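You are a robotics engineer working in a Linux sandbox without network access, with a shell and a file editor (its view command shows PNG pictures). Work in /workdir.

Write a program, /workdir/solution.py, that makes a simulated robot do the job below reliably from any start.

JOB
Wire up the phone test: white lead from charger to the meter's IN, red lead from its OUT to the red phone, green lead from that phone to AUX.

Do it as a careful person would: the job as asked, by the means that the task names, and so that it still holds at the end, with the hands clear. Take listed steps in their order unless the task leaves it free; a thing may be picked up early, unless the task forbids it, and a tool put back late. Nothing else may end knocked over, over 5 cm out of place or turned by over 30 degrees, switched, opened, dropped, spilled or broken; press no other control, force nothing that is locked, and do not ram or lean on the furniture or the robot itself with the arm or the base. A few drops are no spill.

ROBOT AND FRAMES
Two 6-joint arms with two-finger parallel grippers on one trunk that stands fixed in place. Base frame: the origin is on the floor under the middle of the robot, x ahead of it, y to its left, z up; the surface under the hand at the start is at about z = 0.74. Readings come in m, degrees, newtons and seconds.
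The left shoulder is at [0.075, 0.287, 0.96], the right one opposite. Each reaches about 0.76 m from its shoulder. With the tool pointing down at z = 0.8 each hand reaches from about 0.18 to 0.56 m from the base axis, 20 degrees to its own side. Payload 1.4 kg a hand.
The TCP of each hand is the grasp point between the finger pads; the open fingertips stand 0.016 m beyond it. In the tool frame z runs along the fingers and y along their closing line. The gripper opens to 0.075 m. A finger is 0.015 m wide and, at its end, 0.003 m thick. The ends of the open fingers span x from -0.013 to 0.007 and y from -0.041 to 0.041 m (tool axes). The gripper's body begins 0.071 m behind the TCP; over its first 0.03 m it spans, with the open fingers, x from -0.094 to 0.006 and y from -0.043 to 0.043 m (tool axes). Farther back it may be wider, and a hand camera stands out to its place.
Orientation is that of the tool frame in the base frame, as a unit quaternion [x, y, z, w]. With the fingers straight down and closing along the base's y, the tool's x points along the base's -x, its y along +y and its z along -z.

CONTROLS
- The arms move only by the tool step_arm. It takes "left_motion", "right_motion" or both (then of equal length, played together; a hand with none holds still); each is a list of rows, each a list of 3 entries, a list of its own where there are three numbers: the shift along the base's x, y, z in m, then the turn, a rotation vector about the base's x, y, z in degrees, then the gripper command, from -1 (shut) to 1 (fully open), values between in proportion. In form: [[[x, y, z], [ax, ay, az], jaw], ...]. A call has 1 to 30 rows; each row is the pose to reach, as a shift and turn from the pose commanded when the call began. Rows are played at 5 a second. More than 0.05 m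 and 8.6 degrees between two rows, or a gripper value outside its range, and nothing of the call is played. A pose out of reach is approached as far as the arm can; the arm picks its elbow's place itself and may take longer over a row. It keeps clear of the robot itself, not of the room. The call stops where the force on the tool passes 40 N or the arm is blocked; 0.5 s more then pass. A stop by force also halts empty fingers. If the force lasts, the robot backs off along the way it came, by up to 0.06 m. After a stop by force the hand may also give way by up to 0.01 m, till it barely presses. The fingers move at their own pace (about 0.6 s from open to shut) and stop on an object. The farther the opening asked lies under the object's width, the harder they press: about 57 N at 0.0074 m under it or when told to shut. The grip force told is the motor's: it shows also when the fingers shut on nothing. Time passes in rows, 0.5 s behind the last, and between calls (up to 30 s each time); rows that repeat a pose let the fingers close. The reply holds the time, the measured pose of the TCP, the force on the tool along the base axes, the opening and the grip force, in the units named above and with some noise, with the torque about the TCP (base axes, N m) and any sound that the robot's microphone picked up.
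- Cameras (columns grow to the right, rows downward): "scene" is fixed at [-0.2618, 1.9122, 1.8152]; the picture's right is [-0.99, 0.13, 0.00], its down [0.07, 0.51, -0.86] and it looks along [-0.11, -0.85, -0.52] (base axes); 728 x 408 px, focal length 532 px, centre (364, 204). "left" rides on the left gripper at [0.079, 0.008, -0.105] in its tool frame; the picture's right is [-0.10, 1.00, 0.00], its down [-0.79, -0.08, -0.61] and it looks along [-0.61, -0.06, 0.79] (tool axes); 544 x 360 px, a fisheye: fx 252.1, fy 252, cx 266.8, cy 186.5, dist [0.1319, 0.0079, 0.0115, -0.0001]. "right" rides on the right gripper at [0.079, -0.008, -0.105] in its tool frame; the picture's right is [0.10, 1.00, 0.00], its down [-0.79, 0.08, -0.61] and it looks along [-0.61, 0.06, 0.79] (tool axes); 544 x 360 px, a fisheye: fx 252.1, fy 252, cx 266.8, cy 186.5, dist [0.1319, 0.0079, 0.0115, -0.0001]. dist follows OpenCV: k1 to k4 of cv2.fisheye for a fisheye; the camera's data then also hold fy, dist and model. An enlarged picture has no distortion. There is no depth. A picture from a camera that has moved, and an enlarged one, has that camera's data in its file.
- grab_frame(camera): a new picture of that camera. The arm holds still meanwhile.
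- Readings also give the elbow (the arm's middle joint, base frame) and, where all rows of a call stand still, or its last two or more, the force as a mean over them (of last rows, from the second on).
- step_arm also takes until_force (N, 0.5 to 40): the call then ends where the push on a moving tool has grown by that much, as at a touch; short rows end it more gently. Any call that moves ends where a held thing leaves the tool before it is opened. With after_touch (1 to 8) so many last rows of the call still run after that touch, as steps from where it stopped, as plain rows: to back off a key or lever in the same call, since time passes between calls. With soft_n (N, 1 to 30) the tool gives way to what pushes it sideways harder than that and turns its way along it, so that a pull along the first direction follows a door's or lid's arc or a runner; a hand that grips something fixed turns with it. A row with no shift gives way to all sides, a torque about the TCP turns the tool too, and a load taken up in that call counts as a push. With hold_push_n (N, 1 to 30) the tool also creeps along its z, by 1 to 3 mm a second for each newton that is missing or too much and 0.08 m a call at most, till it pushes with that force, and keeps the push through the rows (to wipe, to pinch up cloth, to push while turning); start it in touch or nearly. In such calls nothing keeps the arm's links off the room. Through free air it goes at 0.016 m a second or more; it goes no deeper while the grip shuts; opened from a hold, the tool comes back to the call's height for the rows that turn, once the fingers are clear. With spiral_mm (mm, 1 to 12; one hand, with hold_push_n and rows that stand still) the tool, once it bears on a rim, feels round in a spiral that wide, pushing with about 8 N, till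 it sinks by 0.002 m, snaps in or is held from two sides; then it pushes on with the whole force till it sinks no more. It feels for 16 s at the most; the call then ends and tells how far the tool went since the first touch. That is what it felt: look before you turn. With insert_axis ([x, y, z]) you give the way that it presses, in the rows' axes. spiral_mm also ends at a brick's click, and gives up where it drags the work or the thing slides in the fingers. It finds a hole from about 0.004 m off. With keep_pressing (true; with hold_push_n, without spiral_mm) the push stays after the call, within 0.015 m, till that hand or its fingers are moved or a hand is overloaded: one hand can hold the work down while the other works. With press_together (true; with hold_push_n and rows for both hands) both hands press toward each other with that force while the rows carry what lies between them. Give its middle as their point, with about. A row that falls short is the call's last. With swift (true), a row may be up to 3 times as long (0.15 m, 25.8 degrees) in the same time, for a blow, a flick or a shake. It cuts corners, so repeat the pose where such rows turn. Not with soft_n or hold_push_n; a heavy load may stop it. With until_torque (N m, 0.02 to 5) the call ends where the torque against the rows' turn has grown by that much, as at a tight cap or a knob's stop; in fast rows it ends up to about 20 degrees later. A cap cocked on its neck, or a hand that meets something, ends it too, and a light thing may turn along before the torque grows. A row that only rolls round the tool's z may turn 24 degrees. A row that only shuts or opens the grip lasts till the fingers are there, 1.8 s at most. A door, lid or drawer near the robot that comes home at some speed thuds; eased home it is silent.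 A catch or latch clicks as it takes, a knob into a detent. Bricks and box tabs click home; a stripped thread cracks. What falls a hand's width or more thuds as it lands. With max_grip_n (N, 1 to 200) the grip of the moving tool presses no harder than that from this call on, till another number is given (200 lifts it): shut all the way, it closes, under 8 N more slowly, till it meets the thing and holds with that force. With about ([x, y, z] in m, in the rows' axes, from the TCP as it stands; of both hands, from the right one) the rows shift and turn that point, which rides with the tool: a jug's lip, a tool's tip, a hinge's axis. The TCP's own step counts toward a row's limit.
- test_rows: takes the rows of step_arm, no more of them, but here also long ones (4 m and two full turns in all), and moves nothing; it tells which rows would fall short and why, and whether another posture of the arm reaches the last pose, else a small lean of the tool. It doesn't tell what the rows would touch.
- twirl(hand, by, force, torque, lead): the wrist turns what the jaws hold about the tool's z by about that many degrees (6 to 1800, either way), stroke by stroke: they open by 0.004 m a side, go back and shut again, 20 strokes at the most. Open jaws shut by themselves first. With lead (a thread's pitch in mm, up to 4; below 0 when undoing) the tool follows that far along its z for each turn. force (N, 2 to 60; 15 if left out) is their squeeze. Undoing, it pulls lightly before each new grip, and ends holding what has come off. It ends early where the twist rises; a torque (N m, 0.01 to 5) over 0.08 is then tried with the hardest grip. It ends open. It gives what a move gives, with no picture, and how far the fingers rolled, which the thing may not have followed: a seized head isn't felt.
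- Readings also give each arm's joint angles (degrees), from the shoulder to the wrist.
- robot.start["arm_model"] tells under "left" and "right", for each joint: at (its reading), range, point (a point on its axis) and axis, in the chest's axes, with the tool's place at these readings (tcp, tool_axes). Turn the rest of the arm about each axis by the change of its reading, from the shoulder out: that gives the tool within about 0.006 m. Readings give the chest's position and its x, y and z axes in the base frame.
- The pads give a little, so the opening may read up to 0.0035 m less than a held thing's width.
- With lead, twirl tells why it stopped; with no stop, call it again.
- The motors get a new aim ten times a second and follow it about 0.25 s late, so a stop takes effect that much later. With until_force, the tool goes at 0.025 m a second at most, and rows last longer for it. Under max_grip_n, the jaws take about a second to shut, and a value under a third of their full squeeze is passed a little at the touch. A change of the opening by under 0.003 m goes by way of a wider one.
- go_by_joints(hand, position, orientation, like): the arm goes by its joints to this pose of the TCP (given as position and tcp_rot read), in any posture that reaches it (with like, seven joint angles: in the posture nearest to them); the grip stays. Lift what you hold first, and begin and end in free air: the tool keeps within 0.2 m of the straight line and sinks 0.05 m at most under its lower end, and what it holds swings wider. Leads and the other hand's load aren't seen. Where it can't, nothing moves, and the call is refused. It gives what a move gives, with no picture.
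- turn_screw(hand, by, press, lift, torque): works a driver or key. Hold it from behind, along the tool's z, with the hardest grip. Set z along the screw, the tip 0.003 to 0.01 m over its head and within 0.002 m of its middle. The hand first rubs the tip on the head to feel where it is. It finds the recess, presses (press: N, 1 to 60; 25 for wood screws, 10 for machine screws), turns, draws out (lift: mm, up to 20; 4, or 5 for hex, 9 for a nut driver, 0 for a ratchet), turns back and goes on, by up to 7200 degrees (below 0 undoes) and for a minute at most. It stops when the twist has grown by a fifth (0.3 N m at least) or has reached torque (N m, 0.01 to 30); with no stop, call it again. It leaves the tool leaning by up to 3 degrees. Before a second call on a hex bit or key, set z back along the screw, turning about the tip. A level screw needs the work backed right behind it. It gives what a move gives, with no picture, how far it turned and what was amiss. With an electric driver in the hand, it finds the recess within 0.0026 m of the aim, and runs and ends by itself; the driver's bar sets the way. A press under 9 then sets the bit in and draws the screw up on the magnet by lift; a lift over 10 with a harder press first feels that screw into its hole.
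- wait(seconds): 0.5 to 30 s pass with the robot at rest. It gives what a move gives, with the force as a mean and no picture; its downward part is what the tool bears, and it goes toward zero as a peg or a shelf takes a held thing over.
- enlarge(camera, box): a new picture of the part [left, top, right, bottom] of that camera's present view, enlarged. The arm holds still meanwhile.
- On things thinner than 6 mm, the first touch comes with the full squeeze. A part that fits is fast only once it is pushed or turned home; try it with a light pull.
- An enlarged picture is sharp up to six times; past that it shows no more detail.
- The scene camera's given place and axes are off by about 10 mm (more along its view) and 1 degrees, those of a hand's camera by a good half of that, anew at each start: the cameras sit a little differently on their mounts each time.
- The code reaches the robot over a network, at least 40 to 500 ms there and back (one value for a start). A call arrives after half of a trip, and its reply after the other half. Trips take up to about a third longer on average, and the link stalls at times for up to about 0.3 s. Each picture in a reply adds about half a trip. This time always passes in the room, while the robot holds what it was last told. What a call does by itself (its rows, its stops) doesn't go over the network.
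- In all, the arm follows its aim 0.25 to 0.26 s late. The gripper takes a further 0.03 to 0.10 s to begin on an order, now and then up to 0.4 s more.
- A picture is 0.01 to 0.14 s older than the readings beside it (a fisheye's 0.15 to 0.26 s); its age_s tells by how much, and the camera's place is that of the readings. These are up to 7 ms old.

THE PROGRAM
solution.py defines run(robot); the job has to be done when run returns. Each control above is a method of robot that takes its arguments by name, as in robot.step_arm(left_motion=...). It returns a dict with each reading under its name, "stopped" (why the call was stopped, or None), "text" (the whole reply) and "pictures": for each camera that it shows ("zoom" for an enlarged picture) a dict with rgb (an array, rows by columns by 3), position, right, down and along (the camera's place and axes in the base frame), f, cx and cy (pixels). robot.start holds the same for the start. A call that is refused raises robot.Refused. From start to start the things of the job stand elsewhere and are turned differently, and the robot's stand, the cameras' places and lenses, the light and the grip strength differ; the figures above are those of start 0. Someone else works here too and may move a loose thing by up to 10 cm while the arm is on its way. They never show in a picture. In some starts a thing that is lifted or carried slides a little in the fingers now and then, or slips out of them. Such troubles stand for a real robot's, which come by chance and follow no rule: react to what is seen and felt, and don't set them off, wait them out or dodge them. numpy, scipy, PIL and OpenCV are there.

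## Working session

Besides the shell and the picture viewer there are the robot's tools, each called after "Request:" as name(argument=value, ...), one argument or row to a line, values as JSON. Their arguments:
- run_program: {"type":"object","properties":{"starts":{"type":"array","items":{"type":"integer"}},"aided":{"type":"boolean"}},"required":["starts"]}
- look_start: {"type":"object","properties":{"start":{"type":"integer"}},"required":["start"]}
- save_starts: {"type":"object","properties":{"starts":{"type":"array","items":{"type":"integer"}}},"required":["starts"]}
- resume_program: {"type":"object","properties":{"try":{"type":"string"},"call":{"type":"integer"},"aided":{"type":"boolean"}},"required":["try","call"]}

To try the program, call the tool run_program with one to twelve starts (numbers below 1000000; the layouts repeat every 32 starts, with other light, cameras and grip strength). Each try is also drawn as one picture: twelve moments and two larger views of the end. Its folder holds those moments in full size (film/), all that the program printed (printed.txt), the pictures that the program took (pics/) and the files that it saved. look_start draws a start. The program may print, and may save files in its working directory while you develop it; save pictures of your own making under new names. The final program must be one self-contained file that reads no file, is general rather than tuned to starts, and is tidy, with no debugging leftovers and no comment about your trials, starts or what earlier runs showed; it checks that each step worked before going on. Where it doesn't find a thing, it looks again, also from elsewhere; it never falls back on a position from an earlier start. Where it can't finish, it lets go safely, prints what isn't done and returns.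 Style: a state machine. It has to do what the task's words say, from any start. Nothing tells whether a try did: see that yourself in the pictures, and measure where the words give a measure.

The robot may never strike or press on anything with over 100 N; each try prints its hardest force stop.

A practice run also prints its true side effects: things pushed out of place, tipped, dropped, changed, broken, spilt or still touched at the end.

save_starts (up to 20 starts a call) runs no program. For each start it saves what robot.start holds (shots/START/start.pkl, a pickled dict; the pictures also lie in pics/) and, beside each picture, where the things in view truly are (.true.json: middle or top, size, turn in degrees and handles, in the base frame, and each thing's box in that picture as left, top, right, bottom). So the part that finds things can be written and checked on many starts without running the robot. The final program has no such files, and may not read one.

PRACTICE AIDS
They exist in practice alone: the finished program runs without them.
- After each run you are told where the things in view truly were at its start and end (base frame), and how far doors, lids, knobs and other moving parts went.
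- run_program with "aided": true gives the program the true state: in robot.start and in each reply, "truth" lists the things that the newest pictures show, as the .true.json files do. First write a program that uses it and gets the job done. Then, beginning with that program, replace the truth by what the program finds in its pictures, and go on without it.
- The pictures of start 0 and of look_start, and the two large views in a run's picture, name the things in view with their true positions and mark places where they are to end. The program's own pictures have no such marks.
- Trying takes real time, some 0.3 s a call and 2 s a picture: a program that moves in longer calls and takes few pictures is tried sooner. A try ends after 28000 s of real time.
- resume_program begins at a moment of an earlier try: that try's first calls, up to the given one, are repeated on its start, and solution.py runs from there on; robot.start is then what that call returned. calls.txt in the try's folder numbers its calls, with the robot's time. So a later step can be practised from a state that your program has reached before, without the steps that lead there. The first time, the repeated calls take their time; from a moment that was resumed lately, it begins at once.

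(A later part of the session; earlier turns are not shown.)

Request:
run_program(
  starts=[10240,11201,12163,13124,14085,15052,16014,17007,18032,19026,20019,21012],
  aided=false,
)

```text
start 10240: the program ran to its end; ended at 1040 s after 659 calls; force stops 0; side effects: none; picture: runs/033_start10240/film.png
truly, at the start (base frame, m): white lead middle [0.38, 0.304, 0.742]; white wide plug middle [0.497, 0.314, 0.744], turned -113.0 degrees; white small plug middle [0.441, 0.213, 0.744], turned -113.0 degrees; red lead middle [0.276, -0.009, 0.742]; red wide plug middle [0.36, 0.076, 0.744], turned -73.0 degrees; red small plug middle [0.382, -0.042, 0.744], turned -74.0 degrees; green lead middle [0.287, -0.127, 0.742]; green jack plug middle [0.406, -0.099, 0.744], turned -105.0 degrees; green jack plug middle [0.362, -0.211, 0.744], turned -105.0 degrees; burnt charging board middle [0.3, 0.44, 0.743], turned -90.0 degrees
truly, at the end (base frame, m): white lead middle [0.368, 0.158, 0.76]; white wide plug middle [0.461, 0.23, 0.78], turned -90.0 degrees; white small plug middle [0.461, 0.087, 0.78], turned -90.0 degrees; red lead middle [0.367, -0.04, 0.76]; red wide plug middle [0.461, 0.033, 0.78], turned -90.0 degrees; red small plug middle [0.461, -0.111, 0.78], turned -90.0 degrees; green lead middle [0.367, -0.205, 0.76]; green jack plug middle [0.464, -0.14, 0.78], turned -90.0 degrees; green jack plug middle [0.464, -0.27, 0.78], turned -89.0 degrees; burnt charging board middle [0.3, 0.44, 0.743], turned -90.0 degrees; new charging board middle [0.35, 0.55, 0.751], turned -90.0 degrees; board rest middle [0.35, 0.55, 0.744], turned -90.0 degrees
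All three leads are plugged in.

start 11201: the program ran to its end; ended at 839 s after 546 calls; force stops 0; side effects: none; picture: runs/033_start11201/film.png
truly, at the start (base frame, m): white lead middle [0.39, 0.276, 0.742]; white wide plug middle [0.496, 0.328, 0.744], turned -92.0 degrees; white small plug middle [0.479, 0.213, 0.744], turned -92.0 degrees; red lead middle [0.366, 0.077, 0.742]; red wide plug middle [0.449, 0.163, 0.744], turned -73.0 degrees; red small plug middle [0.472, 0.044, 0.744], turned -73.0 degrees; green lead middle [0.354, -0.239, 0.742]; green jack plug middle [0.431, -0.144, 0.744], turned -67.0 degrees; green jack plug middle [0.466, -0.26, 0.744], turned -67.0 degrees; burnt charging board middle [0.35, 0.49, 0.743], turned -90.0 degrees
truly, at the end (base frame, m): white lead middle [0.418, 0.208, 0.76]; white wide plug middle [0.511, 0.28, 0.78], turned -90.0 degrees; white small plug middle [0.511, 0.137, 0.78], turned -90.0 degrees; red lead middle [0.417, 0.01, 0.76]; red wide plug middle [0.511, 0.083, 0.78], turned -90.0 degrees; red small plug middle [0.511, -0.061, 0.78], turned -90.0 degrees; green lead middle [0.417, -0.156, 0.761]; green jack plug middle [0.514, -0.09, 0.78], turned -90.0 degrees; green jack plug middle [0.514, -0.22, 0.78], turned -90.0 degrees; burnt charging board middle [0.35, 0.49, 0.743], turned -90.0 degrees; board rest middle [0.4, 0.6, 0.744], turned -90.0 degrees; new charging board middle [0.4, 0.6, 0.751], turned -90.0 degrees
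All three leads are plugged in.

start 12163: the program ran to its end; ended at 997 s after 628 calls; force stops 0; side effects: none; picture: runs/033_start12163/film.png
truly, at the start (base frame, m): white lead middle [0.314, 0.166, 0.743]; white wide plug middle [0.428, 0.195, 0.745], turned -105.0 degrees; white small plug middle [0.387, 0.085, 0.744], turned -104.0 degrees; red lead middle [0.401, 0.153, 0.742]; red wide plug middle [0.5, 0.219, 0.744], turned -85.0 degrees; red small plug middle [0.498, 0.098, 0.744], turned -86.0 degrees; green lead middle [0.336, -0.148, 0.742]; green jack plug middle [0.458, -0.149, 0.744], turned -119.0 degrees; green jack plug middle [0.39, -0.248, 0.744], turned -119.0 degrees; burnt charging board middle [0.35, 0.49, 0.743], turned -90.0 degrees
truly, at the end (base frame, m): white lead middle [0.418, 0.207, 0.759]; white wide plug middle [0.511, 0.28, 0.78], turned -90.0 degrees; white small plug middle [0.511, 0.137, 0.779], turned -90.0 degrees; red lead middle [0.417, 0.012, 0.76]; red wide plug middle [0.511, 0.083, 0.78], turned -90.0 degrees; red small plug middle [0.511, -0.061, 0.78], turned -90.0 degrees; green lead middle [0.417, -0.155, 0.76]; green jack plug middle [0.514, -0.09, 0.78], turned -90.0 degrees; green jack plug middle [0.514, -0.22, 0.78], turned -90.0 degrees; burnt charging board middle [0.35, 0.49, 0.743], turned -90.0 degrees; board rest middle [0.4, 0.6, 0.744], turned -90.0 degrees; new charging board middle [0.4, 0.6, 0.751], turned -90.0 degrees
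All three leads are plugged in.

start 13124: the program ran to its end; ended at 1092 s after 637 calls; force stops 0; side effects: none; picture: runs/033_start13124/film.png
truly, at the start (base frame, m): white lead middle [0.223, 0.136, 0.742]; white wide plug middle [0.341, 0.138, 0.744], turned -118.0 degrees; white small plug middle [0.275, 0.04, 0.745], turned -117.0 degrees; red lead middle [0.278, 0.004, 0.742]; red wide plug middle [0.396, 0.019, 0.744], turned -112.0 degrees; red small plug middle [0.34, -0.088, 0.744], turned -112.0 degrees; green lead middle [0.311, -0.25, 0.742]; green jack plug middle [0.416, -0.189, 0.744], turned -89.0 degrees; green jack plug middle [0.407, -0.309, 0.744], turned -89.0 degrees; burnt charging board middle [0.3, 0.39, 0.743], turned -90.0 degrees
truly, at the end (base frame, m): white lead middle [0.368, 0.107, 0.759]; white wide plug middle [0.461, 0.18, 0.78], turned -90.0 degrees; white small plug middle [0.461, 0.037, 0.78], turned -90.0 degrees; red lead middle [0.367, -0.09, 0.761]; red wide plug middle [0.461, -0.017, 0.78], turned -90.0 degrees; red small plug middle [0.461, -0.161, 0.78], turned -90.0 degrees; green lead middle [0.367, -0.256, 0.76]; green jack plug middle [0.464, -0.19, 0.78], turned -90.0 degrees; green jack plug middle [0.464, -0.32, 0.78], turned -90.0 degrees; burnt charging board middle [0.3, 0.39, 0.743], turned -90.0 degrees; new charging board middle [0.35, 0.5, 0.751], turned -90.0 degrees; board rest middle [0.35, 0.5, 0.744], turned -90.0 degrees; phone leaflet middle [0.566, 0.69, 0.882], turned -90.0 degrees
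All three leads are plugged in.

start 14085: the program ran to its end; ended at 938 s after 615 calls; force stops 0; side effects: none; picture: runs/033_start14085/film.png
truly, at the start (base frame, m): white lead middle [0.305, 0.171, 0.742]; white wide plug middle [0.374, 0.262, 0.744], turned -62.0 degrees; white small plug middle [0.417, 0.155, 0.744], turned -62.0 degrees; red lead middle [0.26, 0.003, 0.742]; red wide plug middle [0.323, 0.105, 0.744], turned -61.0 degrees; red small plug middle [0.37, -0.006, 0.744], turned -61.0 degrees; green lead middle [0.299, -0.183, 0.742]; green jack plug middle [0.402, -0.118, 0.744], turned -87.0 degrees; green jack plug middle [0.397, -0.239, 0.744], turned -87.0 degrees; burnt charging board middle [0.3, 0.44, 0.743], turned -90.0 degrees
truly, at the end (base frame, m): white lead middle [0.368, 0.163, 0.76]; white wide plug middle [0.461, 0.23, 0.78], turned -90.0 degrees; white small plug middle [0.461, 0.087, 0.78], turned -90.0 degrees; red lead middle [0.367, -0.04, 0.76]; red wide plug middle [0.461, 0.033, 0.78], turned -90.0 degrees; red small plug middle [0.461, -0.111, 0.78], turned -89.0 degrees; green lead middle [0.367, -0.205, 0.76]; green jack plug middle [0.464, -0.14, 0.78], turned -90.0 degrees; green jack plug middle [0.464, -0.27, 0.78], turned -90.0 degrees; burnt charging board middle [0.3, 0.44, 0.743], turned -90.0 degrees; new charging board middle [0.35, 0.55, 0.751], turned -90.0 degrees; board rest middle [0.35, 0.55, 0.744], turned -90.0 degrees
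All three leads are plugged in.

start 15052: the program ran to its end; ended at 1048 s after 693 calls; force stops 0; side effects: none; picture: runs/033_start15052/film.png
truly, at the start (base frame, m): white lead middle [0.369, 0.083, 0.742]; white wide plug middle [0.469, 0.146, 0.744], turned -86.0 degrees; white small plug middle [0.464, 0.03, 0.744], turned -86.0 degrees; red lead middle [0.391, -0.117, 0.742]; red wide plug middle [0.476, -0.034, 0.744], turned -79.0 degrees; red small plug middle [0.495, -0.153, 0.744], turned -75.0 degrees; green lead middle [0.312, -0.11, 0.743]; green jack plug middle [0.433, -0.106, 0.745], turned -115.0 degrees; green jack plug middle [0.37, -0.208, 0.744], turned -117.0 degrees; burnt charging board middle [0.35, 0.44, 0.743], turned -90.0 degrees; new charging board middle [0.4, 0.55, 0.751], turned -90.0 degrees; board rest middle [0.4, 0.55, 0.744], turned -90.0 degrees
truly, at the end (base frame, m): white lead middle [0.418, 0.157, 0.759]; white wide plug middle [0.511, 0.23, 0.78], turned -90.0 degrees; white small plug middle [0.511, 0.087, 0.779], turned -90.0 degrees; red lead middle [0.417, -0.04, 0.76]; red wide plug middle [0.511, 0.033, 0.78], turned -90.0 degrees; red small plug middle [0.511, -0.111, 0.78], turned -90.0 degrees; green lead middle [0.416, -0.205, 0.76]; green jack plug middle [0.514, -0.14, 0.78], turned -90.0 degrees; green jack plug middle [0.514, -0.27, 0.779], turned -90.0 degrees; burnt charging board middle [0.35, 0.44, 0.743], turned -90.0 degrees; new charging board middle [0.4, 0.55, 0.751], turned -90.0 degrees; board rest middle [0.4, 0.55, 0.744], turned -90.0 degrees
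All three leads are plugged in.

start 16014: the program ran to its end; ended at 881 s after 520 calls; force stops 0; side effects: none; picture: runs/033_start16014/film.png
truly, at the start (base frame, m): white lead middle [0.256, 0.101, 0.742]; white wide plug middle [0.361, 0.155, 0.744], turned -91.0 degrees; white small plug middle [0.346, 0.04, 0.744], turned -91.0 degrees; red lead middle [0.317, -0.086, 0.742]; red wide plug middle [0.42, -0.026, 0.744], turned -89.0 degrees; red small plug middle [0.41, -0.146, 0.744], turned -89.0 degrees; green lead middle [0.267, -0.302, 0.742]; green jack plug middle [0.388, -0.289, 0.744], turned -112.0 degrees; green jack plug middle [0.332, -0.396, 0.744], turned -112.0 degrees; burnt charging board middle [0.3, 0.34, 0.743], turned -90.0 degrees
truly, at the end (base frame, m): white lead middle [0.368, 0.057, 0.759]; white wide plug middle [0.461, 0.13, 0.78], turned -90.0 degrees; white small plug middle [0.461, -0.013, 0.779], turned -90.0 degrees; red lead middle [0.367, -0.14, 0.76]; red wide plug middle [0.461, -0.067, 0.78], turned -90.0 degrees; red small plug middle [0.461, -0.211, 0.78], turned -90.0 degrees; green lead middle [0.367, -0.305, 0.761]; green jack plug middle [0.464, -0.24, 0.78], turned -90.0 degrees; green jack plug middle [0.464, -0.37, 0.78], turned -90.0 degrees; burnt charging board middle [0.3, 0.34, 0.743], turned -90.0 degrees; new charging board middle [0.35, 0.45, 0.751], turned -90.0 degrees; board rest middle [0.35, 0.45, 0.744], turned -90.0 degrees; phone leaflet middle [0.566, 0.64, 0.882], turned -90.0 degrees
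All three leads are plugged in.

start 17007: the program ran to its end; ended at 914 s after 604 calls; force stops 0; side effects: none; picture: runs/033_start17007/film.png
truly, at the start (base frame, m): white lead middle [0.344, 0.245, 0.742]; white wide plug middle [0.446, 0.304, 0.744], turned -88.0 degrees; white small plug middle [0.437, 0.189, 0.744], turned -88.0 degrees; red lead middle [0.333, -0.008, 0.742]; red wide plug middle [0.45, 0.016, 0.744], turned -107.0 degrees; red small plug middle [0.402, -0.095, 0.744], turned -107.0 degrees; green lead middle [0.357, -0.112, 0.743]; green jack plug middle [0.479, -0.123, 0.744], turned -124.0 degrees; green jack plug middle [0.402, -0.216, 0.744], turned -124.0 degrees; burnt charging board middle [0.35, 0.44, 0.743], turned -90.0 degrees
truly, at the end (base frame, m): white lead middle [0.418, 0.157, 0.76]; white wide plug middle [0.511, 0.23, 0.78], turned -90.0 degrees; white small plug middle [0.511, 0.087, 0.78], turned -90.0 degrees; red lead middle [0.417, -0.04, 0.761]; red wide plug middle [0.511, 0.033, 0.78], turned -90.0 degrees; red small plug middle [0.511, -0.111, 0.78], turned -90.0 degrees; green lead middle [0.417, -0.206, 0.76]; green jack plug middle [0.514, -0.14, 0.78], turned -90.0 degrees; green jack plug middle [0.514, -0.27, 0.78], turned -90.0 degrees; burnt charging board middle [0.35, 0.44, 0.743], turned -90.0 degrees; new charging board middle [0.4, 0.55, 0.751], turned -90.0 degrees; board rest middle [0.4, 0.55, 0.744], turned -90.0 degrees
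All three leads are plugged in.

start 18032: the program ran to its end; ended at 1102 s after 605 calls; force stops 0; side effects: none; picture: runs/033_start18032/film.png
truly, at the start (base frame, m): white lead middle [0.306, 0.266, 0.742]; white wide plug middle [0.424, 0.259, 0.744], turned -122.0 degrees; white small plug middle [0.353, 0.168, 0.744], turned -122.0 degrees; red lead middle [0.345, 0.099, 0.742]; red wide plug middle [0.455, 0.154, 0.744], turned -96.0 degrees; red small plug middle [0.431, 0.036, 0.744], turned -96.0 degrees; green lead middle [0.434, -0.028, 0.742]; green jack plug middle [0.553, 0.006, 0.744], turned -104.0 degrees; green jack plug middle [0.512, -0.107, 0.744], turned -104.0 degrees; burnt charging board middle [0.35, 0.49, 0.743], turned -90.0 degrees
truly, at the end (base frame, m): white lead middle [0.418, 0.208, 0.759]; white wide plug middle [0.511, 0.28, 0.78], turned -90.0 degrees; white small plug middle [0.511, 0.137, 0.779], turned -90.0 degrees; red lead middle [0.418, 0.004, 0.76]; red wide plug middle [0.511, 0.083, 0.78], turned -90.0 degrees; red small plug middle [0.511, -0.061, 0.78], turned -90.0 degrees; green lead middle [0.417, -0.159, 0.761]; green jack plug middle [0.514, -0.09, 0.78], turned -90.0 degrees; green jack plug middle [0.514, -0.22, 0.78], turned -90.0 degrees; burnt charging board middle [0.35, 0.49, 0.743], turned -90.0 degrees; board rest middle [0.4, 0.6, 0.744], turned -90.0 degrees; new charging board middle [0.4, 0.6, 0.751], turned -90.0 degrees
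All three leads are plugged in.

start 19026: the program ran to its end; ended at 975 s after 590 calls; force stops 0; side effects: none; picture: runs/033_start19026/film.png
truly, at the start (base frame, m): white lead middle [0.389, 0.256, 0.742]; white wide plug middle [0.505, 0.274, 0.744], turned -110.0 degrees; white small plug middle [0.455, 0.17, 0.744], turned -110.0 degrees; red lead middle [0.322, 0.026, 0.742]; red wide plug middle [0.441, 0.017, 0.744], turned -124.0 degrees; red small plug middle [0.364, -0.076, 0.744], turned -124.0 degrees; green lead middle [0.368, -0.172, 0.742]; green jack plug middle [0.488, -0.151, 0.744], turned -108.0 degrees; green jack plug middle [0.439, -0.261, 0.744], turned -108.0 degrees; burnt charging board middle [0.35, 0.39, 0.743], turned -90.0 degrees
truly, at the end (base frame, m): white lead middle [0.418, 0.107, 0.76]; white wide plug middle [0.511, 0.18, 0.78], turned -90.0 degrees; white small plug middle [0.511, 0.037, 0.78], turned -90.0 degrees; red lead middle [0.417, -0.089, 0.76]; red wide plug middle [0.511, -0.017, 0.78], turned -90.0 degrees; red small plug middle [0.511, -0.161, 0.78], turned -90.0 degrees; green lead middle [0.417, -0.255, 0.76]; green jack plug middle [0.514, -0.19, 0.78], turned -90.0 degrees; green jack plug middle [0.514, -0.32, 0.78], turned -90.0 degrees; burnt charging board middle [0.35, 0.39, 0.743], turned -90.0 degrees; new charging board middle [0.4, 0.5, 0.751], turned -90.0 degrees; board rest middle [0.4, 0.5, 0.744], turned -90.0 degrees
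All three leads are plugged in.

start 20019: the program ran to its end; ended at 836 s after 541 calls; force stops 0; side effects: none; picture: runs/033_start20019/film.png
truly, at the start (base frame, m): white lead middle [0.294, 0.111, 0.742]; white wide plug middle [0.366, 0.204, 0.744], turned -66.0 degrees; white small plug middle [0.401, 0.094, 0.744], turned -66.0 degrees; red lead middle [0.34, -0.001, 0.742]; red wide plug middle [0.448, 0.049, 0.744], turned -94.0 degrees; red small plug middle [0.427, -0.069, 0.744], turned -94.0 degrees; green lead middle [0.436, -0.193, 0.742]; green jack plug middle [0.507, -0.094, 0.744], turned -64.0 degrees; green jack plug middle [0.548, -0.208, 0.744], turned -64.0 degrees; burnt charging board middle [0.35, 0.44, 0.743], turned -90.0 degrees
truly, at the end (base frame, m): white lead middle [0.418, 0.157, 0.76]; white wide plug middle [0.511, 0.23, 0.78], turned -90.0 degrees; white small plug middle [0.511, 0.087, 0.78], turned -90.0 degrees; red lead middle [0.417, -0.04, 0.76]; red wide plug middle [0.511, 0.033, 0.78], turned -90.0 degrees; red small plug middle [0.511, -0.111, 0.78], turned -90.0 degrees; green lead middle [0.417, -0.205, 0.76]; green jack plug middle [0.514, -0.14, 0.78], turned -90.0 degrees; green jack plug middle [0.514, -0.27, 0.78], turned -90.0 degrees; burnt charging board middle [0.35, 0.44, 0.743], turned -90.0 degrees; new charging board middle [0.4, 0.55, 0.751], turned -90.0 degrees; board rest middle [0.4, 0.55, 0.744], turned -90.0 degrees
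All three leads are plugged in.

start 21012: the program ran to its end; ended at 1099 s after 620 calls; force stops 0; side effects: none; picture: runs/033_start21012/film.png
truly, at the start (base frame, m): white lead middle [0.248, 0.135, 0.742]; white wide plug middle [0.334, 0.215, 0.744], turned -75.0 degrees; white small plug middle [0.351, 0.101, 0.744], turned -75.0 degrees; red lead middle [0.325, 0.062, 0.743]; red wide plug middle [0.438, 0.101, 0.744], turned -100.0 degrees; red small plug middle [0.405, -0.015, 0.744], turned -100.0 degrees; green lead middle [0.196, -0.211, 0.739]; green jack plug middle [0.306, -0.161, 0.744], turned -94.0 degrees; green jack plug middle [0.286, -0.279, 0.744], turned -94.0 degrees; burnt charging board middle [0.3, 0.39, 0.743], turned -90.0 degrees
truly, at the end (base frame, m): white lead middle [0.368, 0.107, 0.76]; white wide plug middle [0.461, 0.18, 0.78], turned -90.0 degrees; white small plug middle [0.461, 0.037, 0.78], turned -90.0 degrees; red lead middle [0.367, -0.089, 0.76]; red wide plug middle [0.461, -0.017, 0.78], turned -90.0 degrees; red small plug middle [0.461, -0.161, 0.78], turned -90.0 degrees; green lead middle [0.367, -0.255, 0.76]; green jack plug middle [0.464, -0.19, 0.78], turned -90.0 degrees; green jack plug middle [0.464, -0.32, 0.78], turned -90.0 degrees; burnt charging board middle [0.3, 0.39, 0.743], turned -90.0 degrees; new charging board middle [0.35, 0.5, 0.751], turned -90.0 degrees; board rest middle [0.35, 0.5, 0.744], turned -90.0 degrees; phone leaflet middle [0.566, 0.69, 0.882], turned -90.0 degrees
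All three leads are plugged in.
```

View /workdir/runs/033_start18032/film.png

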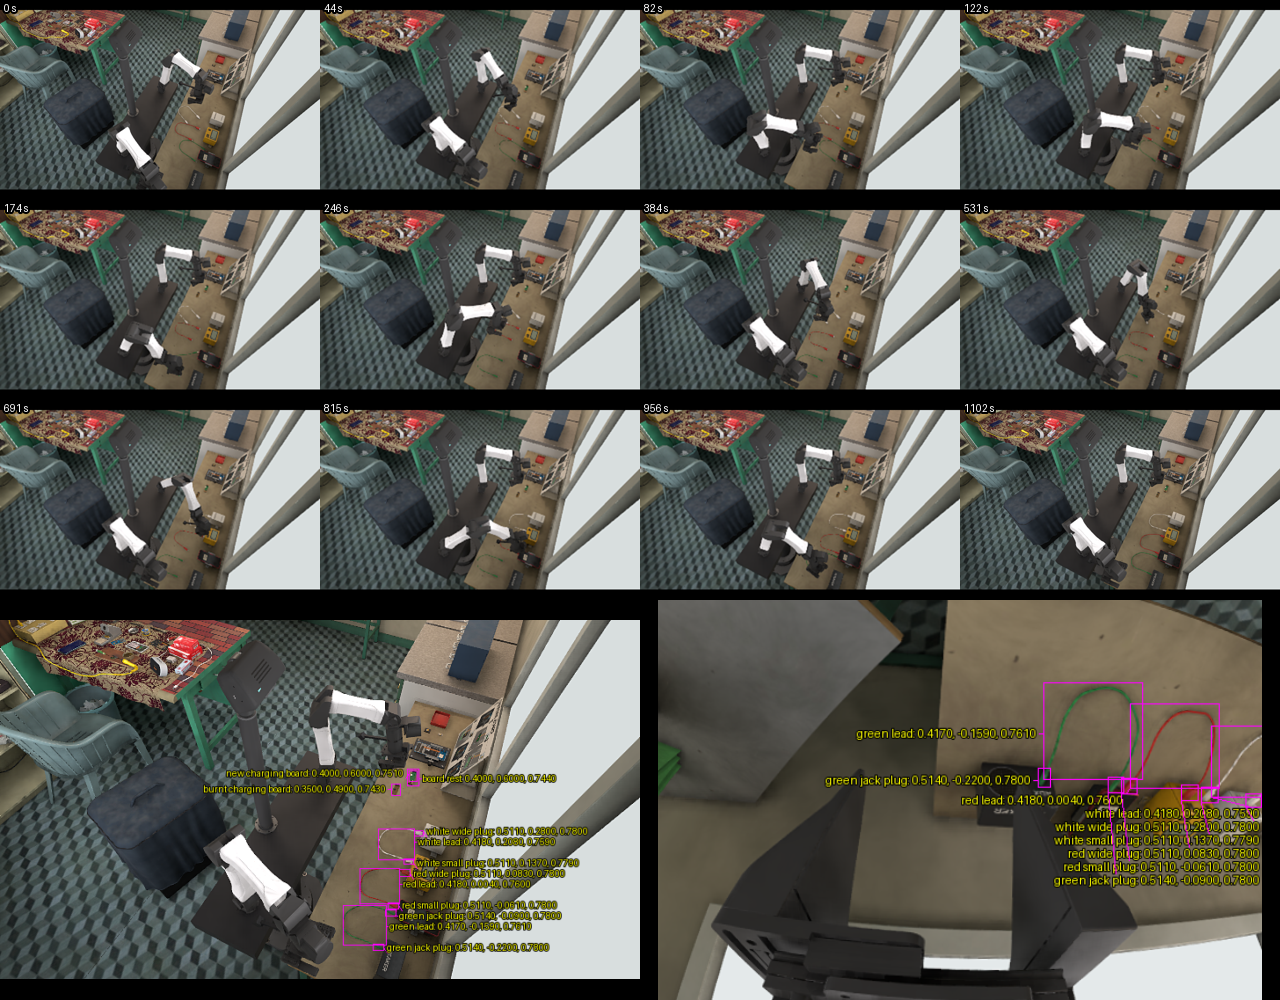

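```bash
cd /workdir; ls runs/033_start18032 runs/033_start18032/film; head -20 runs/033_start18032/calls.txt; for d in runs/033_*; do echo $d $(grep -c -i -E "thud|crack" $d/calls.txt) $(grep -c -i "snap" $d/calls.txt) $(grep -c -i -E "stopped|left the" $d/calls.txt); done
```

```text
runs/033_start18032:
calls.txt
film
film.png
pics
printed.txt
solution.py

runs/033_start18032/film:
00_0s.png
01_44s.png
02_82s.png
03_122s.png
04_174s.png
05_246s.png
06_384s.png
07_531s.png
08_691s.png
09_815s.png
10_956s.png
11_1102s.png
1 1.8 s step_arm
2 4.0 s step_arm
3 4.4 s enlarge
4 5.5 s enlarge
5 8.7 s step_arm
6 11.8 s step_arm
7 12.2 s enlarge
8 13.2 s enlarge
9 16.3 s step_arm
10 16.6 s enlarge
11 21.1 s enlarge
12 25.1 s enlarge
13 30.2 s step_arm
14 34.4 s step_arm
15 34.8 s enlarge
16 37.9 s enlarge
17 43.6 s step_arm
18 44.0 s enlarge
19 45.6 s enlarge
20 49.9 s step_arm
runs/033_start10240 0 0 0
runs/033_start11201 0 0 0
runs/033_start12163 0 0 0
runs/033_start13124 0 0 0
runs/033_start14085 0 0 0
runs/033_start15052 0 0 0
runs/033_start16014 0 0 0
runs/033_start17007 0 0 0
runs/033_start18032 0 0 0
runs/033_start19026 0 0 0
runs/033_start20019 0 0 0
runs/033_start21012 0 0 0
```

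```bash
cd /workdir && cat > ends.py <<'EOF'
import sys, glob
from PIL import Image, ImageDraw
runs = sorted(glob.glob(f"runs/{sys.argv[1]}_*"))
tiles = []
for r in runs:
    im = Image.open(r + "/film.png").convert("RGB").crop((658, 600, 1262, 1000)).resize((483, 320))
    ImageDraw.Draw(im).text((4, 4), r.split("_")[-1], fill=(255, 255, 255))
    tiles.append(im)
out = Image.new("RGB", (483 * 3, 320 * ((len(tiles) + 2) // 3)))
for k, t in enumerate(tiles):
    out.paste(t, (483 * (k % 3), 320 * (k // 3)))
out.save("view/ends.png")
EOF
python ends.py 033; ls runs/033_start18032/pics | head -5; ls runs/033_start18032/pics | wc -l; cat runs/033_start18032/pics/$(ls runs/033_start18032/pics | grep json | sed -n 5p)
```

```text
000_left.json
000_left.png
000_right.json
000_right.png
000_scene.json
374
{"position": [0.2305, 0.1802, 0.9956], "right": [0.1057, 0.9944, 0.0004], "down": [0.7898, -0.0842, 0.6076], "along": [0.6041, -0.0639, -0.7943], "f": 1257.7, "cx": -86.5, "cy": 430.1, "age_s": 0.188}
```

View /workdir/view/ends.png

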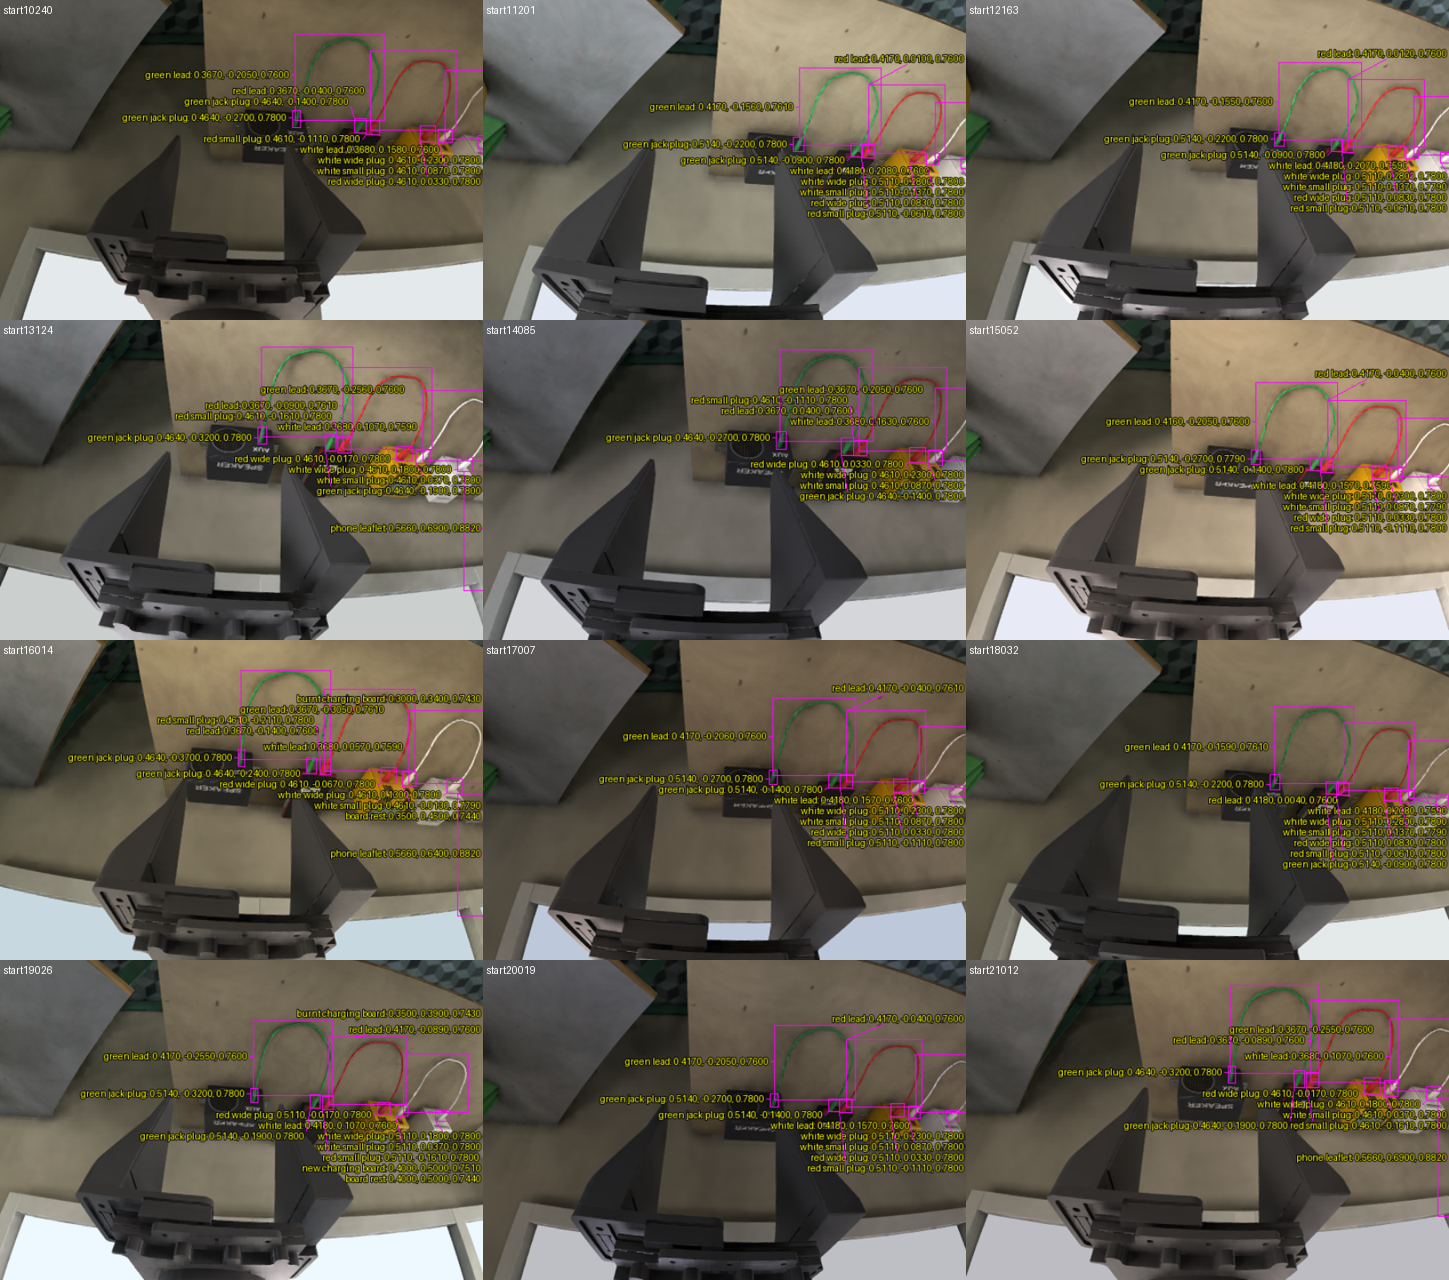

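Request:
run_program(
  starts=[22005,23030,24024,25018,26011,27036,28029,29022,30026,41017,52031,63017],
  aided=false,
)

```text
start 22005: the program ran to its end; ended at 851 s after 560 calls; force stops 0; side effects: none; picture: runs/034_start22005/film.png
truly, at the start (base frame, m): white lead middle [0.259, 0.194, 0.742]; white wide plug middle [0.32, 0.295, 0.744], turned -60.0 degrees; white small plug middle [0.368, 0.189, 0.744], turned -60.0 degrees; red lead middle [0.325, -0.018, 0.742]; red wide plug middle [0.41, 0.066, 0.744], turned -75.0 degrees; red small plug middle [0.43, -0.053, 0.744], turned -75.0 degrees; green lead middle [0.216, -0.075, 0.742]; green jack plug middle [0.335, -0.045, 0.745], turned -106.0 degrees; green jack plug middle [0.291, -0.161, 0.744], turned -105.0 degrees; burnt charging board middle [0.3, 0.49, 0.743], turned -90.0 degrees; board rest middle [0.35, 0.6, 0.744], turned -90.0 degrees; new charging board middle [0.35, 0.6, 0.751], turned -90.0 degrees
truly, at the end (base frame, m): white lead middle [0.368, 0.207, 0.76]; white wide plug middle [0.461, 0.28, 0.78], turned -90.0 degrees; white small plug middle [0.461, 0.137, 0.78], turned -90.0 degrees; red lead middle [0.367, 0.01, 0.76]; red wide plug middle [0.461, 0.083, 0.78], turned -90.0 degrees; red small plug middle [0.461, -0.061, 0.78], turned -90.0 degrees; green lead middle [0.367, -0.155, 0.76]; green jack plug middle [0.464, -0.09, 0.78], turned -91.0 degrees; green jack plug middle [0.464, -0.22, 0.78], turned -90.0 degrees; burnt charging board middle [0.3, 0.49, 0.743], turned -90.0 degrees; board rest middle [0.35, 0.6, 0.744], turned -90.0 degrees; new charging board middle [0.35, 0.6, 0.751], turned -90.0 degrees
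All three leads are plugged in.

start 23030: the program ran to its end; ended at 1040 s after 553 calls; force stops 0; side effects: none; picture: runs/034_start23030/film.png
truly, at the start (base frame, m): white lead middle [0.302, 0.161, 0.742]; white wide plug middle [0.405, 0.218, 0.744], turned -89.0 degrees; white small plug middle [0.394, 0.102, 0.744], turned -89.0 degrees; red lead middle [0.331, 0.019, 0.742]; red wide plug middle [0.451, 0.014, 0.744], turned -122.0 degrees; red small plug middle [0.377, -0.082, 0.744], turned -122.0 degrees; green lead middle [0.297, -0.163, 0.742]; green jack plug middle [0.418, -0.152, 0.744], turned -113.0 degrees; green jack plug middle [0.36, -0.257, 0.744], turned -113.0 degrees; burnt charging board middle [0.35, 0.39, 0.743], turned -90.0 degrees; board rest middle [0.4, 0.5, 0.744], turned -90.0 degrees; new charging board middle [0.4, 0.5, 0.751], turned -90.0 degrees
truly, at the end (base frame, m): white lead middle [0.418, 0.107, 0.76]; white wide plug middle [0.511, 0.18, 0.78], turned -90.0 degrees; white small plug middle [0.511, 0.037, 0.78], turned -90.0 degrees; red lead middle [0.417, -0.089, 0.76]; red wide plug middle [0.511, -0.017, 0.78], turned -90.0 degrees; red small plug middle [0.511, -0.161, 0.78], turned -90.0 degrees; green lead middle [0.417, -0.255, 0.76]; green jack plug middle [0.514, -0.19, 0.78], turned -90.0 degrees; green jack plug middle [0.514, -0.32, 0.78], turned -90.0 degrees; burnt charging board middle [0.35, 0.39, 0.743], turned -90.0 degrees; new charging board middle [0.4, 0.5, 0.751], turned -90.0 degrees; board rest middle [0.4, 0.5, 0.744], turned -90.0 degrees
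All three leads are plugged in.

start 24024: the program ran to its end; ended at 1086 s after 641 calls; force stops 0; side effects: none; picture: runs/034_start24024/film.png
truly, at the start (base frame, m): white lead middle [0.245, 0.032, 0.742]; white wide plug middle [0.35, 0.084, 0.744], turned -92.0 degrees; white small plug middle [0.334, -0.03, 0.744], turned -92.0 degrees; red lead middle [0.334, 0.022, 0.743]; red wide plug middle [0.45, 0.066, 0.744], turned -103.0 degrees; red small plug middle [0.411, -0.048, 0.744], turned -103.0 degrees; green lead middle [0.218, -0.218, 0.741]; green jack plug middle [0.299, -0.127, 0.744], turned -70.0 degrees; green jack plug middle [0.329, -0.244, 0.744], turned -70.0 degrees; burnt charging board middle [0.3, 0.39, 0.743], turned -90.0 degrees
truly, at the end (base frame, m): white lead middle [0.368, 0.107, 0.76]; white wide plug middle [0.461, 0.18, 0.78], turned -90.0 degrees; white small plug middle [0.461, 0.037, 0.78], turned -90.0 degrees; red lead middle [0.368, -0.099, 0.761]; red wide plug middle [0.461, -0.017, 0.78], turned -90.0 degrees; red small plug middle [0.461, -0.161, 0.78], turned -90.0 degrees; green lead middle [0.367, -0.255, 0.76]; green jack plug middle [0.464, -0.19, 0.78], turned -90.0 degrees; green jack plug middle [0.464, -0.32, 0.78], turned -90.0 degrees; burnt charging board middle [0.3, 0.39, 0.743], turned -90.0 degrees; new charging board middle [0.35, 0.5, 0.751], turned -90.0 degrees; board rest middle [0.35, 0.5, 0.744], turned -90.0 degrees; phone leaflet middle [0.566, 0.69, 0.882], turned -90.0 degrees
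All three leads are plugged in.

start 25018: the program ran to its end; ended at 826 s after 545 calls; force stops 0; side effects: none; picture: runs/034_start25018/film.png
truly, at the start (base frame, m): white lead middle [0.349, 0.226, 0.742]; white wide plug middle [0.417, 0.323, 0.744], turned -63.0 degrees; white small plug middle [0.457, 0.214, 0.744], turned -63.0 degrees; red lead middle [0.416, 0.042, 0.742]; red wide plug middle [0.482, 0.141, 0.744], turned -63.0 degrees; red small plug middle [0.526, 0.029, 0.744], turned -63.0 degrees; green lead middle [0.342, -0.152, 0.742]; green jack plug middle [0.464, -0.158, 0.744], turned -121.0 degrees; green jack plug middle [0.391, -0.254, 0.744], turned -121.0 degrees; burnt charging board middle [0.35, 0.49, 0.743], turned -90.0 degrees; new charging board middle [0.4, 0.6, 0.751], turned -90.0 degrees; board rest middle [0.4, 0.6, 0.744], turned -90.0 degrees
truly, at the end (base frame, m): white lead middle [0.418, 0.207, 0.759]; white wide plug middle [0.511, 0.28, 0.78], turned -90.0 degrees; white small plug middle [0.511, 0.137, 0.779], turned -90.0 degrees; red lead middle [0.417, 0.01, 0.76]; red wide plug middle [0.511, 0.083, 0.78], turned -90.0 degrees; red small plug middle [0.511, -0.061, 0.78], turned -90.0 degrees; green lead middle [0.417, -0.155, 0.761]; green jack plug middle [0.514, -0.09, 0.78], turned -90.0 degrees; green jack plug middle [0.514, -0.22, 0.78], turned -90.0 degrees; burnt charging board middle [0.35, 0.49, 0.743], turned -90.0 degrees; board rest middle [0.4, 0.6, 0.744], turned -90.0 degrees; new charging board middle [0.4, 0.6, 0.751], turned -90.0 degrees
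All three leads are plugged in.

start 26011: the program ran to its end; ended at 916 s after 574 calls; force stops 0; side effects: none; picture: runs/034_start26011/film.png
truly, at the start (base frame, m): white lead middle [0.312, 0.29, 0.742]; white wide plug middle [0.375, 0.389, 0.744], turned -61.0 degrees; white small plug middle [0.42, 0.282, 0.744], turned -61.0 degrees; red lead middle [0.323, 0.14, 0.742]; red wide plug middle [0.413, 0.219, 0.744], turned -78.0 degrees; red small plug middle [0.425, 0.099, 0.744], turned -78.0 degrees; green lead middle [0.285, -0.102, 0.742]; green jack plug middle [0.358, -0.005, 0.744], turned -65.0 degrees; green jack plug middle [0.398, -0.119, 0.744], turned -65.0 degrees; burnt charging board middle [0.3, 0.54, 0.743], turned -90.0 degrees
truly, at the end (base frame, m): white lead middle [0.368, 0.258, 0.759]; white wide plug middle [0.461, 0.33, 0.78], turned -90.0 degrees; white small plug middle [0.461, 0.187, 0.78], turned -90.0 degrees; red lead middle [0.367, 0.06, 0.76]; red wide plug middle [0.461, 0.133, 0.78], turned -90.0 degrees; red small plug middle [0.461, -0.011, 0.78], turned -90.0 degrees; green lead middle [0.367, -0.106, 0.76]; green jack plug middle [0.464, -0.04, 0.78], turned -90.0 degrees; green jack plug middle [0.464, -0.17, 0.78], turned -89.0 degrees; burnt charging board middle [0.3, 0.54, 0.743], turned -90.0 degrees; board rest middle [0.35, 0.65, 0.744], turned -90.0 degrees; new charging board middle [0.35, 0.65, 0.751], turned -90.0 degrees
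All three leads are plugged in.

start 27036: the program ran to its end; ended at 1087 s after 585 calls; force stops 0; side effects: none; picture: runs/034_start27036/film.png
truly, at the start (base frame, m): white lead middle [0.28, 0.172, 0.742]; white wide plug middle [0.335, 0.276, 0.744], turned -56.0 degrees; white small plug middle [0.388, 0.174, 0.744], turned -56.0 degrees; red lead middle [0.34, 0.031, 0.742]; red wide plug middle [0.439, 0.097, 0.744], turned -85.0 degrees; red small plug middle [0.436, -0.024, 0.744], turned -85.0 degrees; green lead middle [0.219, -0.175, 0.742]; green jack plug middle [0.32, -0.107, 0.744], turned -84.0 degrees; green jack plug middle [0.319, -0.228, 0.744], turned -84.0 degrees; burnt charging board middle [0.3, 0.44, 0.743], turned -90.0 degrees
truly, at the end (base frame, m): white lead middle [0.368, 0.157, 0.76]; white wide plug middle [0.461, 0.23, 0.78], turned -90.0 degrees; white small plug middle [0.461, 0.087, 0.78], turned -90.0 degrees; red lead middle [0.367, -0.04, 0.76]; red wide plug middle [0.461, 0.033, 0.78], turned -90.0 degrees; red small plug middle [0.461, -0.111, 0.78], turned -90.0 degrees; green lead middle [0.367, -0.204, 0.76]; green jack plug middle [0.464, -0.14, 0.78], turned -90.0 degrees; green jack plug middle [0.464, -0.27, 0.78], turned -90.0 degrees; burnt charging board middle [0.3, 0.44, 0.743], turned -90.0 degrees; new charging board middle [0.35, 0.55, 0.751], turned -90.0 degrees; board rest middle [0.35, 0.55, 0.744], turned -90.0 degrees
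All three leads are plugged in.

start 28029: the program ran to its end; ended at 1098 s after 557 calls; force stops 0; side effects: none; picture: runs/034_start28029/film.png
truly, at the start (base frame, m): white lead middle [0.272, 0.271, 0.742]; white wide plug middle [0.38, 0.319, 0.744], turned -94.0 degrees; white small plug middle [0.359, 0.205, 0.744], turned -94.0 degrees; red lead middle [0.325, 0.011, 0.742]; red wide plug middle [0.387, 0.113, 0.744], turned -61.0 degrees; red small plug middle [0.435, 0.002, 0.744], turned -61.0 degrees; green lead middle [0.226, -0.09, 0.742]; green jack plug middle [0.347, -0.076, 0.744], turned -112.0 degrees; green jack plug middle [0.291, -0.183, 0.744], turned -112.0 degrees; burnt charging board middle [0.3, 0.49, 0.743], turned -90.0 degrees
truly, at the end (base frame, m): white lead middle [0.368, 0.207, 0.759]; white wide plug middle [0.461, 0.28, 0.78], turned -90.0 degrees; white small plug middle [0.461, 0.137, 0.779], turned -90.0 degrees; red lead middle [0.367, 0.01, 0.76]; red wide plug middle [0.461, 0.083, 0.78], turned -90.0 degrees; red small plug middle [0.461, -0.061, 0.78], turned -90.0 degrees; green lead middle [0.367, -0.155, 0.76]; green jack plug middle [0.464, -0.09, 0.78], turned -90.0 degrees; green jack plug middle [0.464, -0.22, 0.78], turned -90.0 degrees; burnt charging board middle [0.3, 0.49, 0.743], turned -90.0 degrees; board rest middle [0.35, 0.6, 0.744], turned -90.0 degrees; new charging board middle [0.35, 0.6, 0.751], turned -90.0 degrees
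All three leads are plugged in.

start 29022: the program ran to its end; ended at 781 s after 491 calls; force stops 0; side effects: none; picture: runs/034_start29022/film.png
truly, at the start (base frame, m): white lead middle [0.238, 0.164, 0.742]; white wide plug middle [0.349, 0.201, 0.744], turned -100.0 degrees; white small plug middle [0.318, 0.09, 0.744], turned -100.0 degrees; red lead middle [0.314, -0.061, 0.742]; red wide plug middle [0.433, -0.048, 0.744], turned -113.0 degrees; red small plug middle [0.374, -0.153, 0.744], turned -113.0 degrees; green lead middle [0.346, -0.273, 0.742]; green jack plug middle [0.464, -0.241, 0.744], turned -103.0 degrees; green jack plug middle [0.424, -0.355, 0.744], turned -103.0 degrees; burnt charging board middle [0.3, 0.39, 0.743], turned -90.0 degrees
truly, at the end (base frame, m): white lead middle [0.368, 0.108, 0.76]; white wide plug middle [0.461, 0.18, 0.78], turned -90.0 degrees; white small plug middle [0.461, 0.037, 0.78], turned -90.0 degrees; red lead middle [0.367, -0.09, 0.76]; red wide plug middle [0.461, -0.017, 0.78], turned -90.0 degrees; red small plug middle [0.461, -0.161, 0.78], turned -90.0 degrees; green lead middle [0.367, -0.255, 0.76]; green jack plug middle [0.464, -0.19, 0.78], turned -90.0 degrees; green jack plug middle [0.464, -0.32, 0.78], turned -90.0 degrees; burnt charging board middle [0.3, 0.39, 0.743], turned -90.0 degrees; new charging board middle [0.35, 0.5, 0.751], turned -90.0 degrees; board rest middle [0.35, 0.5, 0.744], turned -90.0 degrees; phone leaflet middle [0.566, 0.69, 0.882], turned -90.0 degrees
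All three leads are plugged in.

start 30026: the program ran to its end; ended at 1329 s after 749 calls; force stops 0; side effects: none; picture: runs/034_start30026/film.png
truly, at the start (base frame, m): white lead middle [0.349, 0.278, 0.742]; white wide plug middle [0.439, 0.354, 0.744], turned -78.0 degrees; white small plug middle [0.451, 0.239, 0.744], turned -78.0 degrees; red lead middle [0.39, 0.02, 0.743]; red wide plug middle [0.468, 0.11, 0.744], turned -68.0 degrees; red small plug middle [0.498, -0.005, 0.745], turned -70.0 degrees; green lead middle [0.381, -0.053, 0.743]; green jack plug middle [0.501, -0.064, 0.744], turned -123.0 degrees; green jack plug middle [0.427, -0.158, 0.744], turned -125.0 degrees; burnt charging board middle [0.35, 0.54, 0.743], turned -90.0 degrees
truly, at the end (base frame, m): white lead middle [0.418, 0.258, 0.76]; white wide plug middle [0.511, 0.33, 0.78], turned -90.0 degrees; white small plug middle [0.511, 0.187, 0.78], turned -90.0 degrees; red lead middle [0.419, 0.054, 0.759]; red wide plug middle [0.511, 0.133, 0.78], turned -90.0 degrees; red small plug middle [0.511, -0.011, 0.78], turned -90.0 degrees; green lead middle [0.425, -0.082, 0.76]; green jack plug middle [0.514, -0.04, 0.78], turned -90.0 degrees; green jack plug middle [0.514, -0.17, 0.78], turned -90.0 degrees; burnt charging board middle [0.35, 0.54, 0.743], turned -90.0 degrees; board rest middle [0.4, 0.65, 0.744], turned -90.0 degrees; new charging board middle [0.4, 0.65, 0.751], turned -90.0 degrees
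All three leads are plugged in.

start 41017: the program ran to its end; ended at 1102 s after 612 calls; force stops 0; side effects: none; picture: runs/034_start41017/film.png
truly, at the start (base frame, m): white lead middle [0.236, 0.069, 0.742]; white wide plug middle [0.314, 0.157, 0.744], turned -70.0 degrees; white small plug middle [0.342, 0.045, 0.744], turned -70.0 degrees; red lead middle [0.293, -0.067, 0.743]; red wide plug middle [0.397, -0.008, 0.744], turned -90.0 degrees; red small plug middle [0.385, -0.128, 0.744], turned -90.0 degrees; green lead middle [0.368, -0.12, 0.742]; green jack plug middle [0.49, -0.114, 0.744], turned -116.0 degrees; green jack plug middle [0.427, -0.217, 0.744], turned -116.0 degrees; burnt charging board middle [0.3, 0.39, 0.743], turned -90.0 degrees
truly, at the end (base frame, m): white lead middle [0.368, 0.108, 0.76]; white wide plug middle [0.461, 0.18, 0.78], turned -90.0 degrees; white small plug middle [0.461, 0.037, 0.78], turned -91.0 degrees; red lead middle [0.367, -0.09, 0.76]; red wide plug middle [0.461, -0.017, 0.78], turned -90.0 degrees; red small plug middle [0.461, -0.161, 0.78], turned -90.0 degrees; green lead middle [0.366, -0.253, 0.76]; green jack plug middle [0.464, -0.19, 0.78], turned -90.0 degrees; green jack plug middle [0.464, -0.32, 0.78], turned -90.0 degrees; burnt charging board middle [0.3, 0.39, 0.743], turned -90.0 degrees; new charging board middle [0.35, 0.5, 0.751], turned -90.0 degrees; board rest middle [0.35, 0.5, 0.744], turned -90.0 degrees; phone leaflet middle [0.566, 0.69, 0.882], turned -90.0 degrees
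All three leads are plugged in.

start 52031: the program ran to its end; ended at 1078 s after 654 calls; force stops 0; side effects: none; picture: runs/034_start52031/film.png
truly, at the start (base frame, m): white lead middle [0.363, 0.059, 0.743]; white wide plug middle [0.462, 0.126, 0.744], turned -82.0 degrees; white small plug middle [0.459, 0.011, 0.744], turned -86.0 degrees; red lead middle [0.351, 0.039, 0.742]; red wide plug middle [0.465, 0.076, 0.744], turned -98.0 degrees; red small plug middle [0.429, -0.04, 0.744], turned -102.0 degrees; green lead middle [0.311, -0.106, 0.742]; green jack plug middle [0.431, -0.124, 0.744], turned -127.0 degrees; green jack plug middle [0.35, -0.213, 0.744], turned -127.0 degrees; burnt charging board middle [0.35, 0.44, 0.743], turned -90.0 degrees; new charging board middle [0.4, 0.55, 0.751], turned -90.0 degrees; board rest middle [0.4, 0.55, 0.744], turned -90.0 degrees
truly, at the end (base frame, m): white lead middle [0.418, 0.157, 0.76]; white wide plug middle [0.511, 0.23, 0.78], turned -90.0 degrees; white small plug middle [0.511, 0.087, 0.78], turned -90.0 degrees; red lead middle [0.417, -0.04, 0.76]; red wide plug middle [0.511, 0.033, 0.78], turned -90.0 degrees; red small plug middle [0.511, -0.111, 0.78], turned -90.0 degrees; green lead middle [0.417, -0.205, 0.76]; green jack plug middle [0.514, -0.14, 0.78], turned -90.0 degrees; green jack plug middle [0.514, -0.27, 0.78], turned -90.0 degrees; burnt charging board middle [0.35, 0.44, 0.743], turned -90.0 degrees; new charging board middle [0.4, 0.55, 0.751], turned -90.0 degrees; board rest middle [0.4, 0.55, 0.744], turned -90.0 degrees
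All three leads are plugged in.

start 63017: the program ran to its end; ended at 1157 s after 589 calls; force stops 0; side effects: none; picture: runs/034_start63017/film.png
truly, at the start (base frame, m): white lead middle [0.345, 0.178, 0.742]; white wide plug middle [0.419, 0.27, 0.744], turned -67.0 degrees; white small plug middle [0.452, 0.159, 0.744], turned -67.0 degrees; red lead middle [0.415, 0.001, 0.742]; red wide plug middle [0.494, 0.091, 0.744], turned -71.0 degrees; red small plug middle [0.522, -0.027, 0.744], turned -71.0 degrees; green lead middle [0.24, -0.09, 0.737]; green jack plug middle [0.36, -0.083, 0.744], turned -115.0 degrees; green jack plug middle [0.299, -0.186, 0.744], turned -115.0 degrees; burnt charging board middle [0.35, 0.44, 0.743], turned -90.0 degrees
truly, at the end (base frame, m): white lead middle [0.418, 0.158, 0.759]; white wide plug middle [0.511, 0.23, 0.78], turned -90.0 degrees; white small plug middle [0.511, 0.087, 0.779], turned -90.0 degrees; red lead middle [0.417, -0.04, 0.76]; red wide plug middle [0.511, 0.033, 0.78], turned -90.0 degrees; red small plug middle [0.511, -0.111, 0.78], turned -90.0 degrees; green lead middle [0.417, -0.205, 0.76]; green jack plug middle [0.514, -0.14, 0.78], turned -90.0 degrees; green jack plug middle [0.514, -0.27, 0.78], turned -90.0 degrees; burnt charging board middle [0.35, 0.44, 0.743], turned -90.0 degrees; new charging board middle [0.4, 0.55, 0.751], turned -90.0 degrees; board rest middle [0.4, 0.55, 0.744], turned -90.0 degrees
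All three leads are plugged in.
```

```bash
cd /workdir && python ends.py 034 && cmp solution.py runs/034_start30026/solution.py && echo "same file"
```

```text
same file
```

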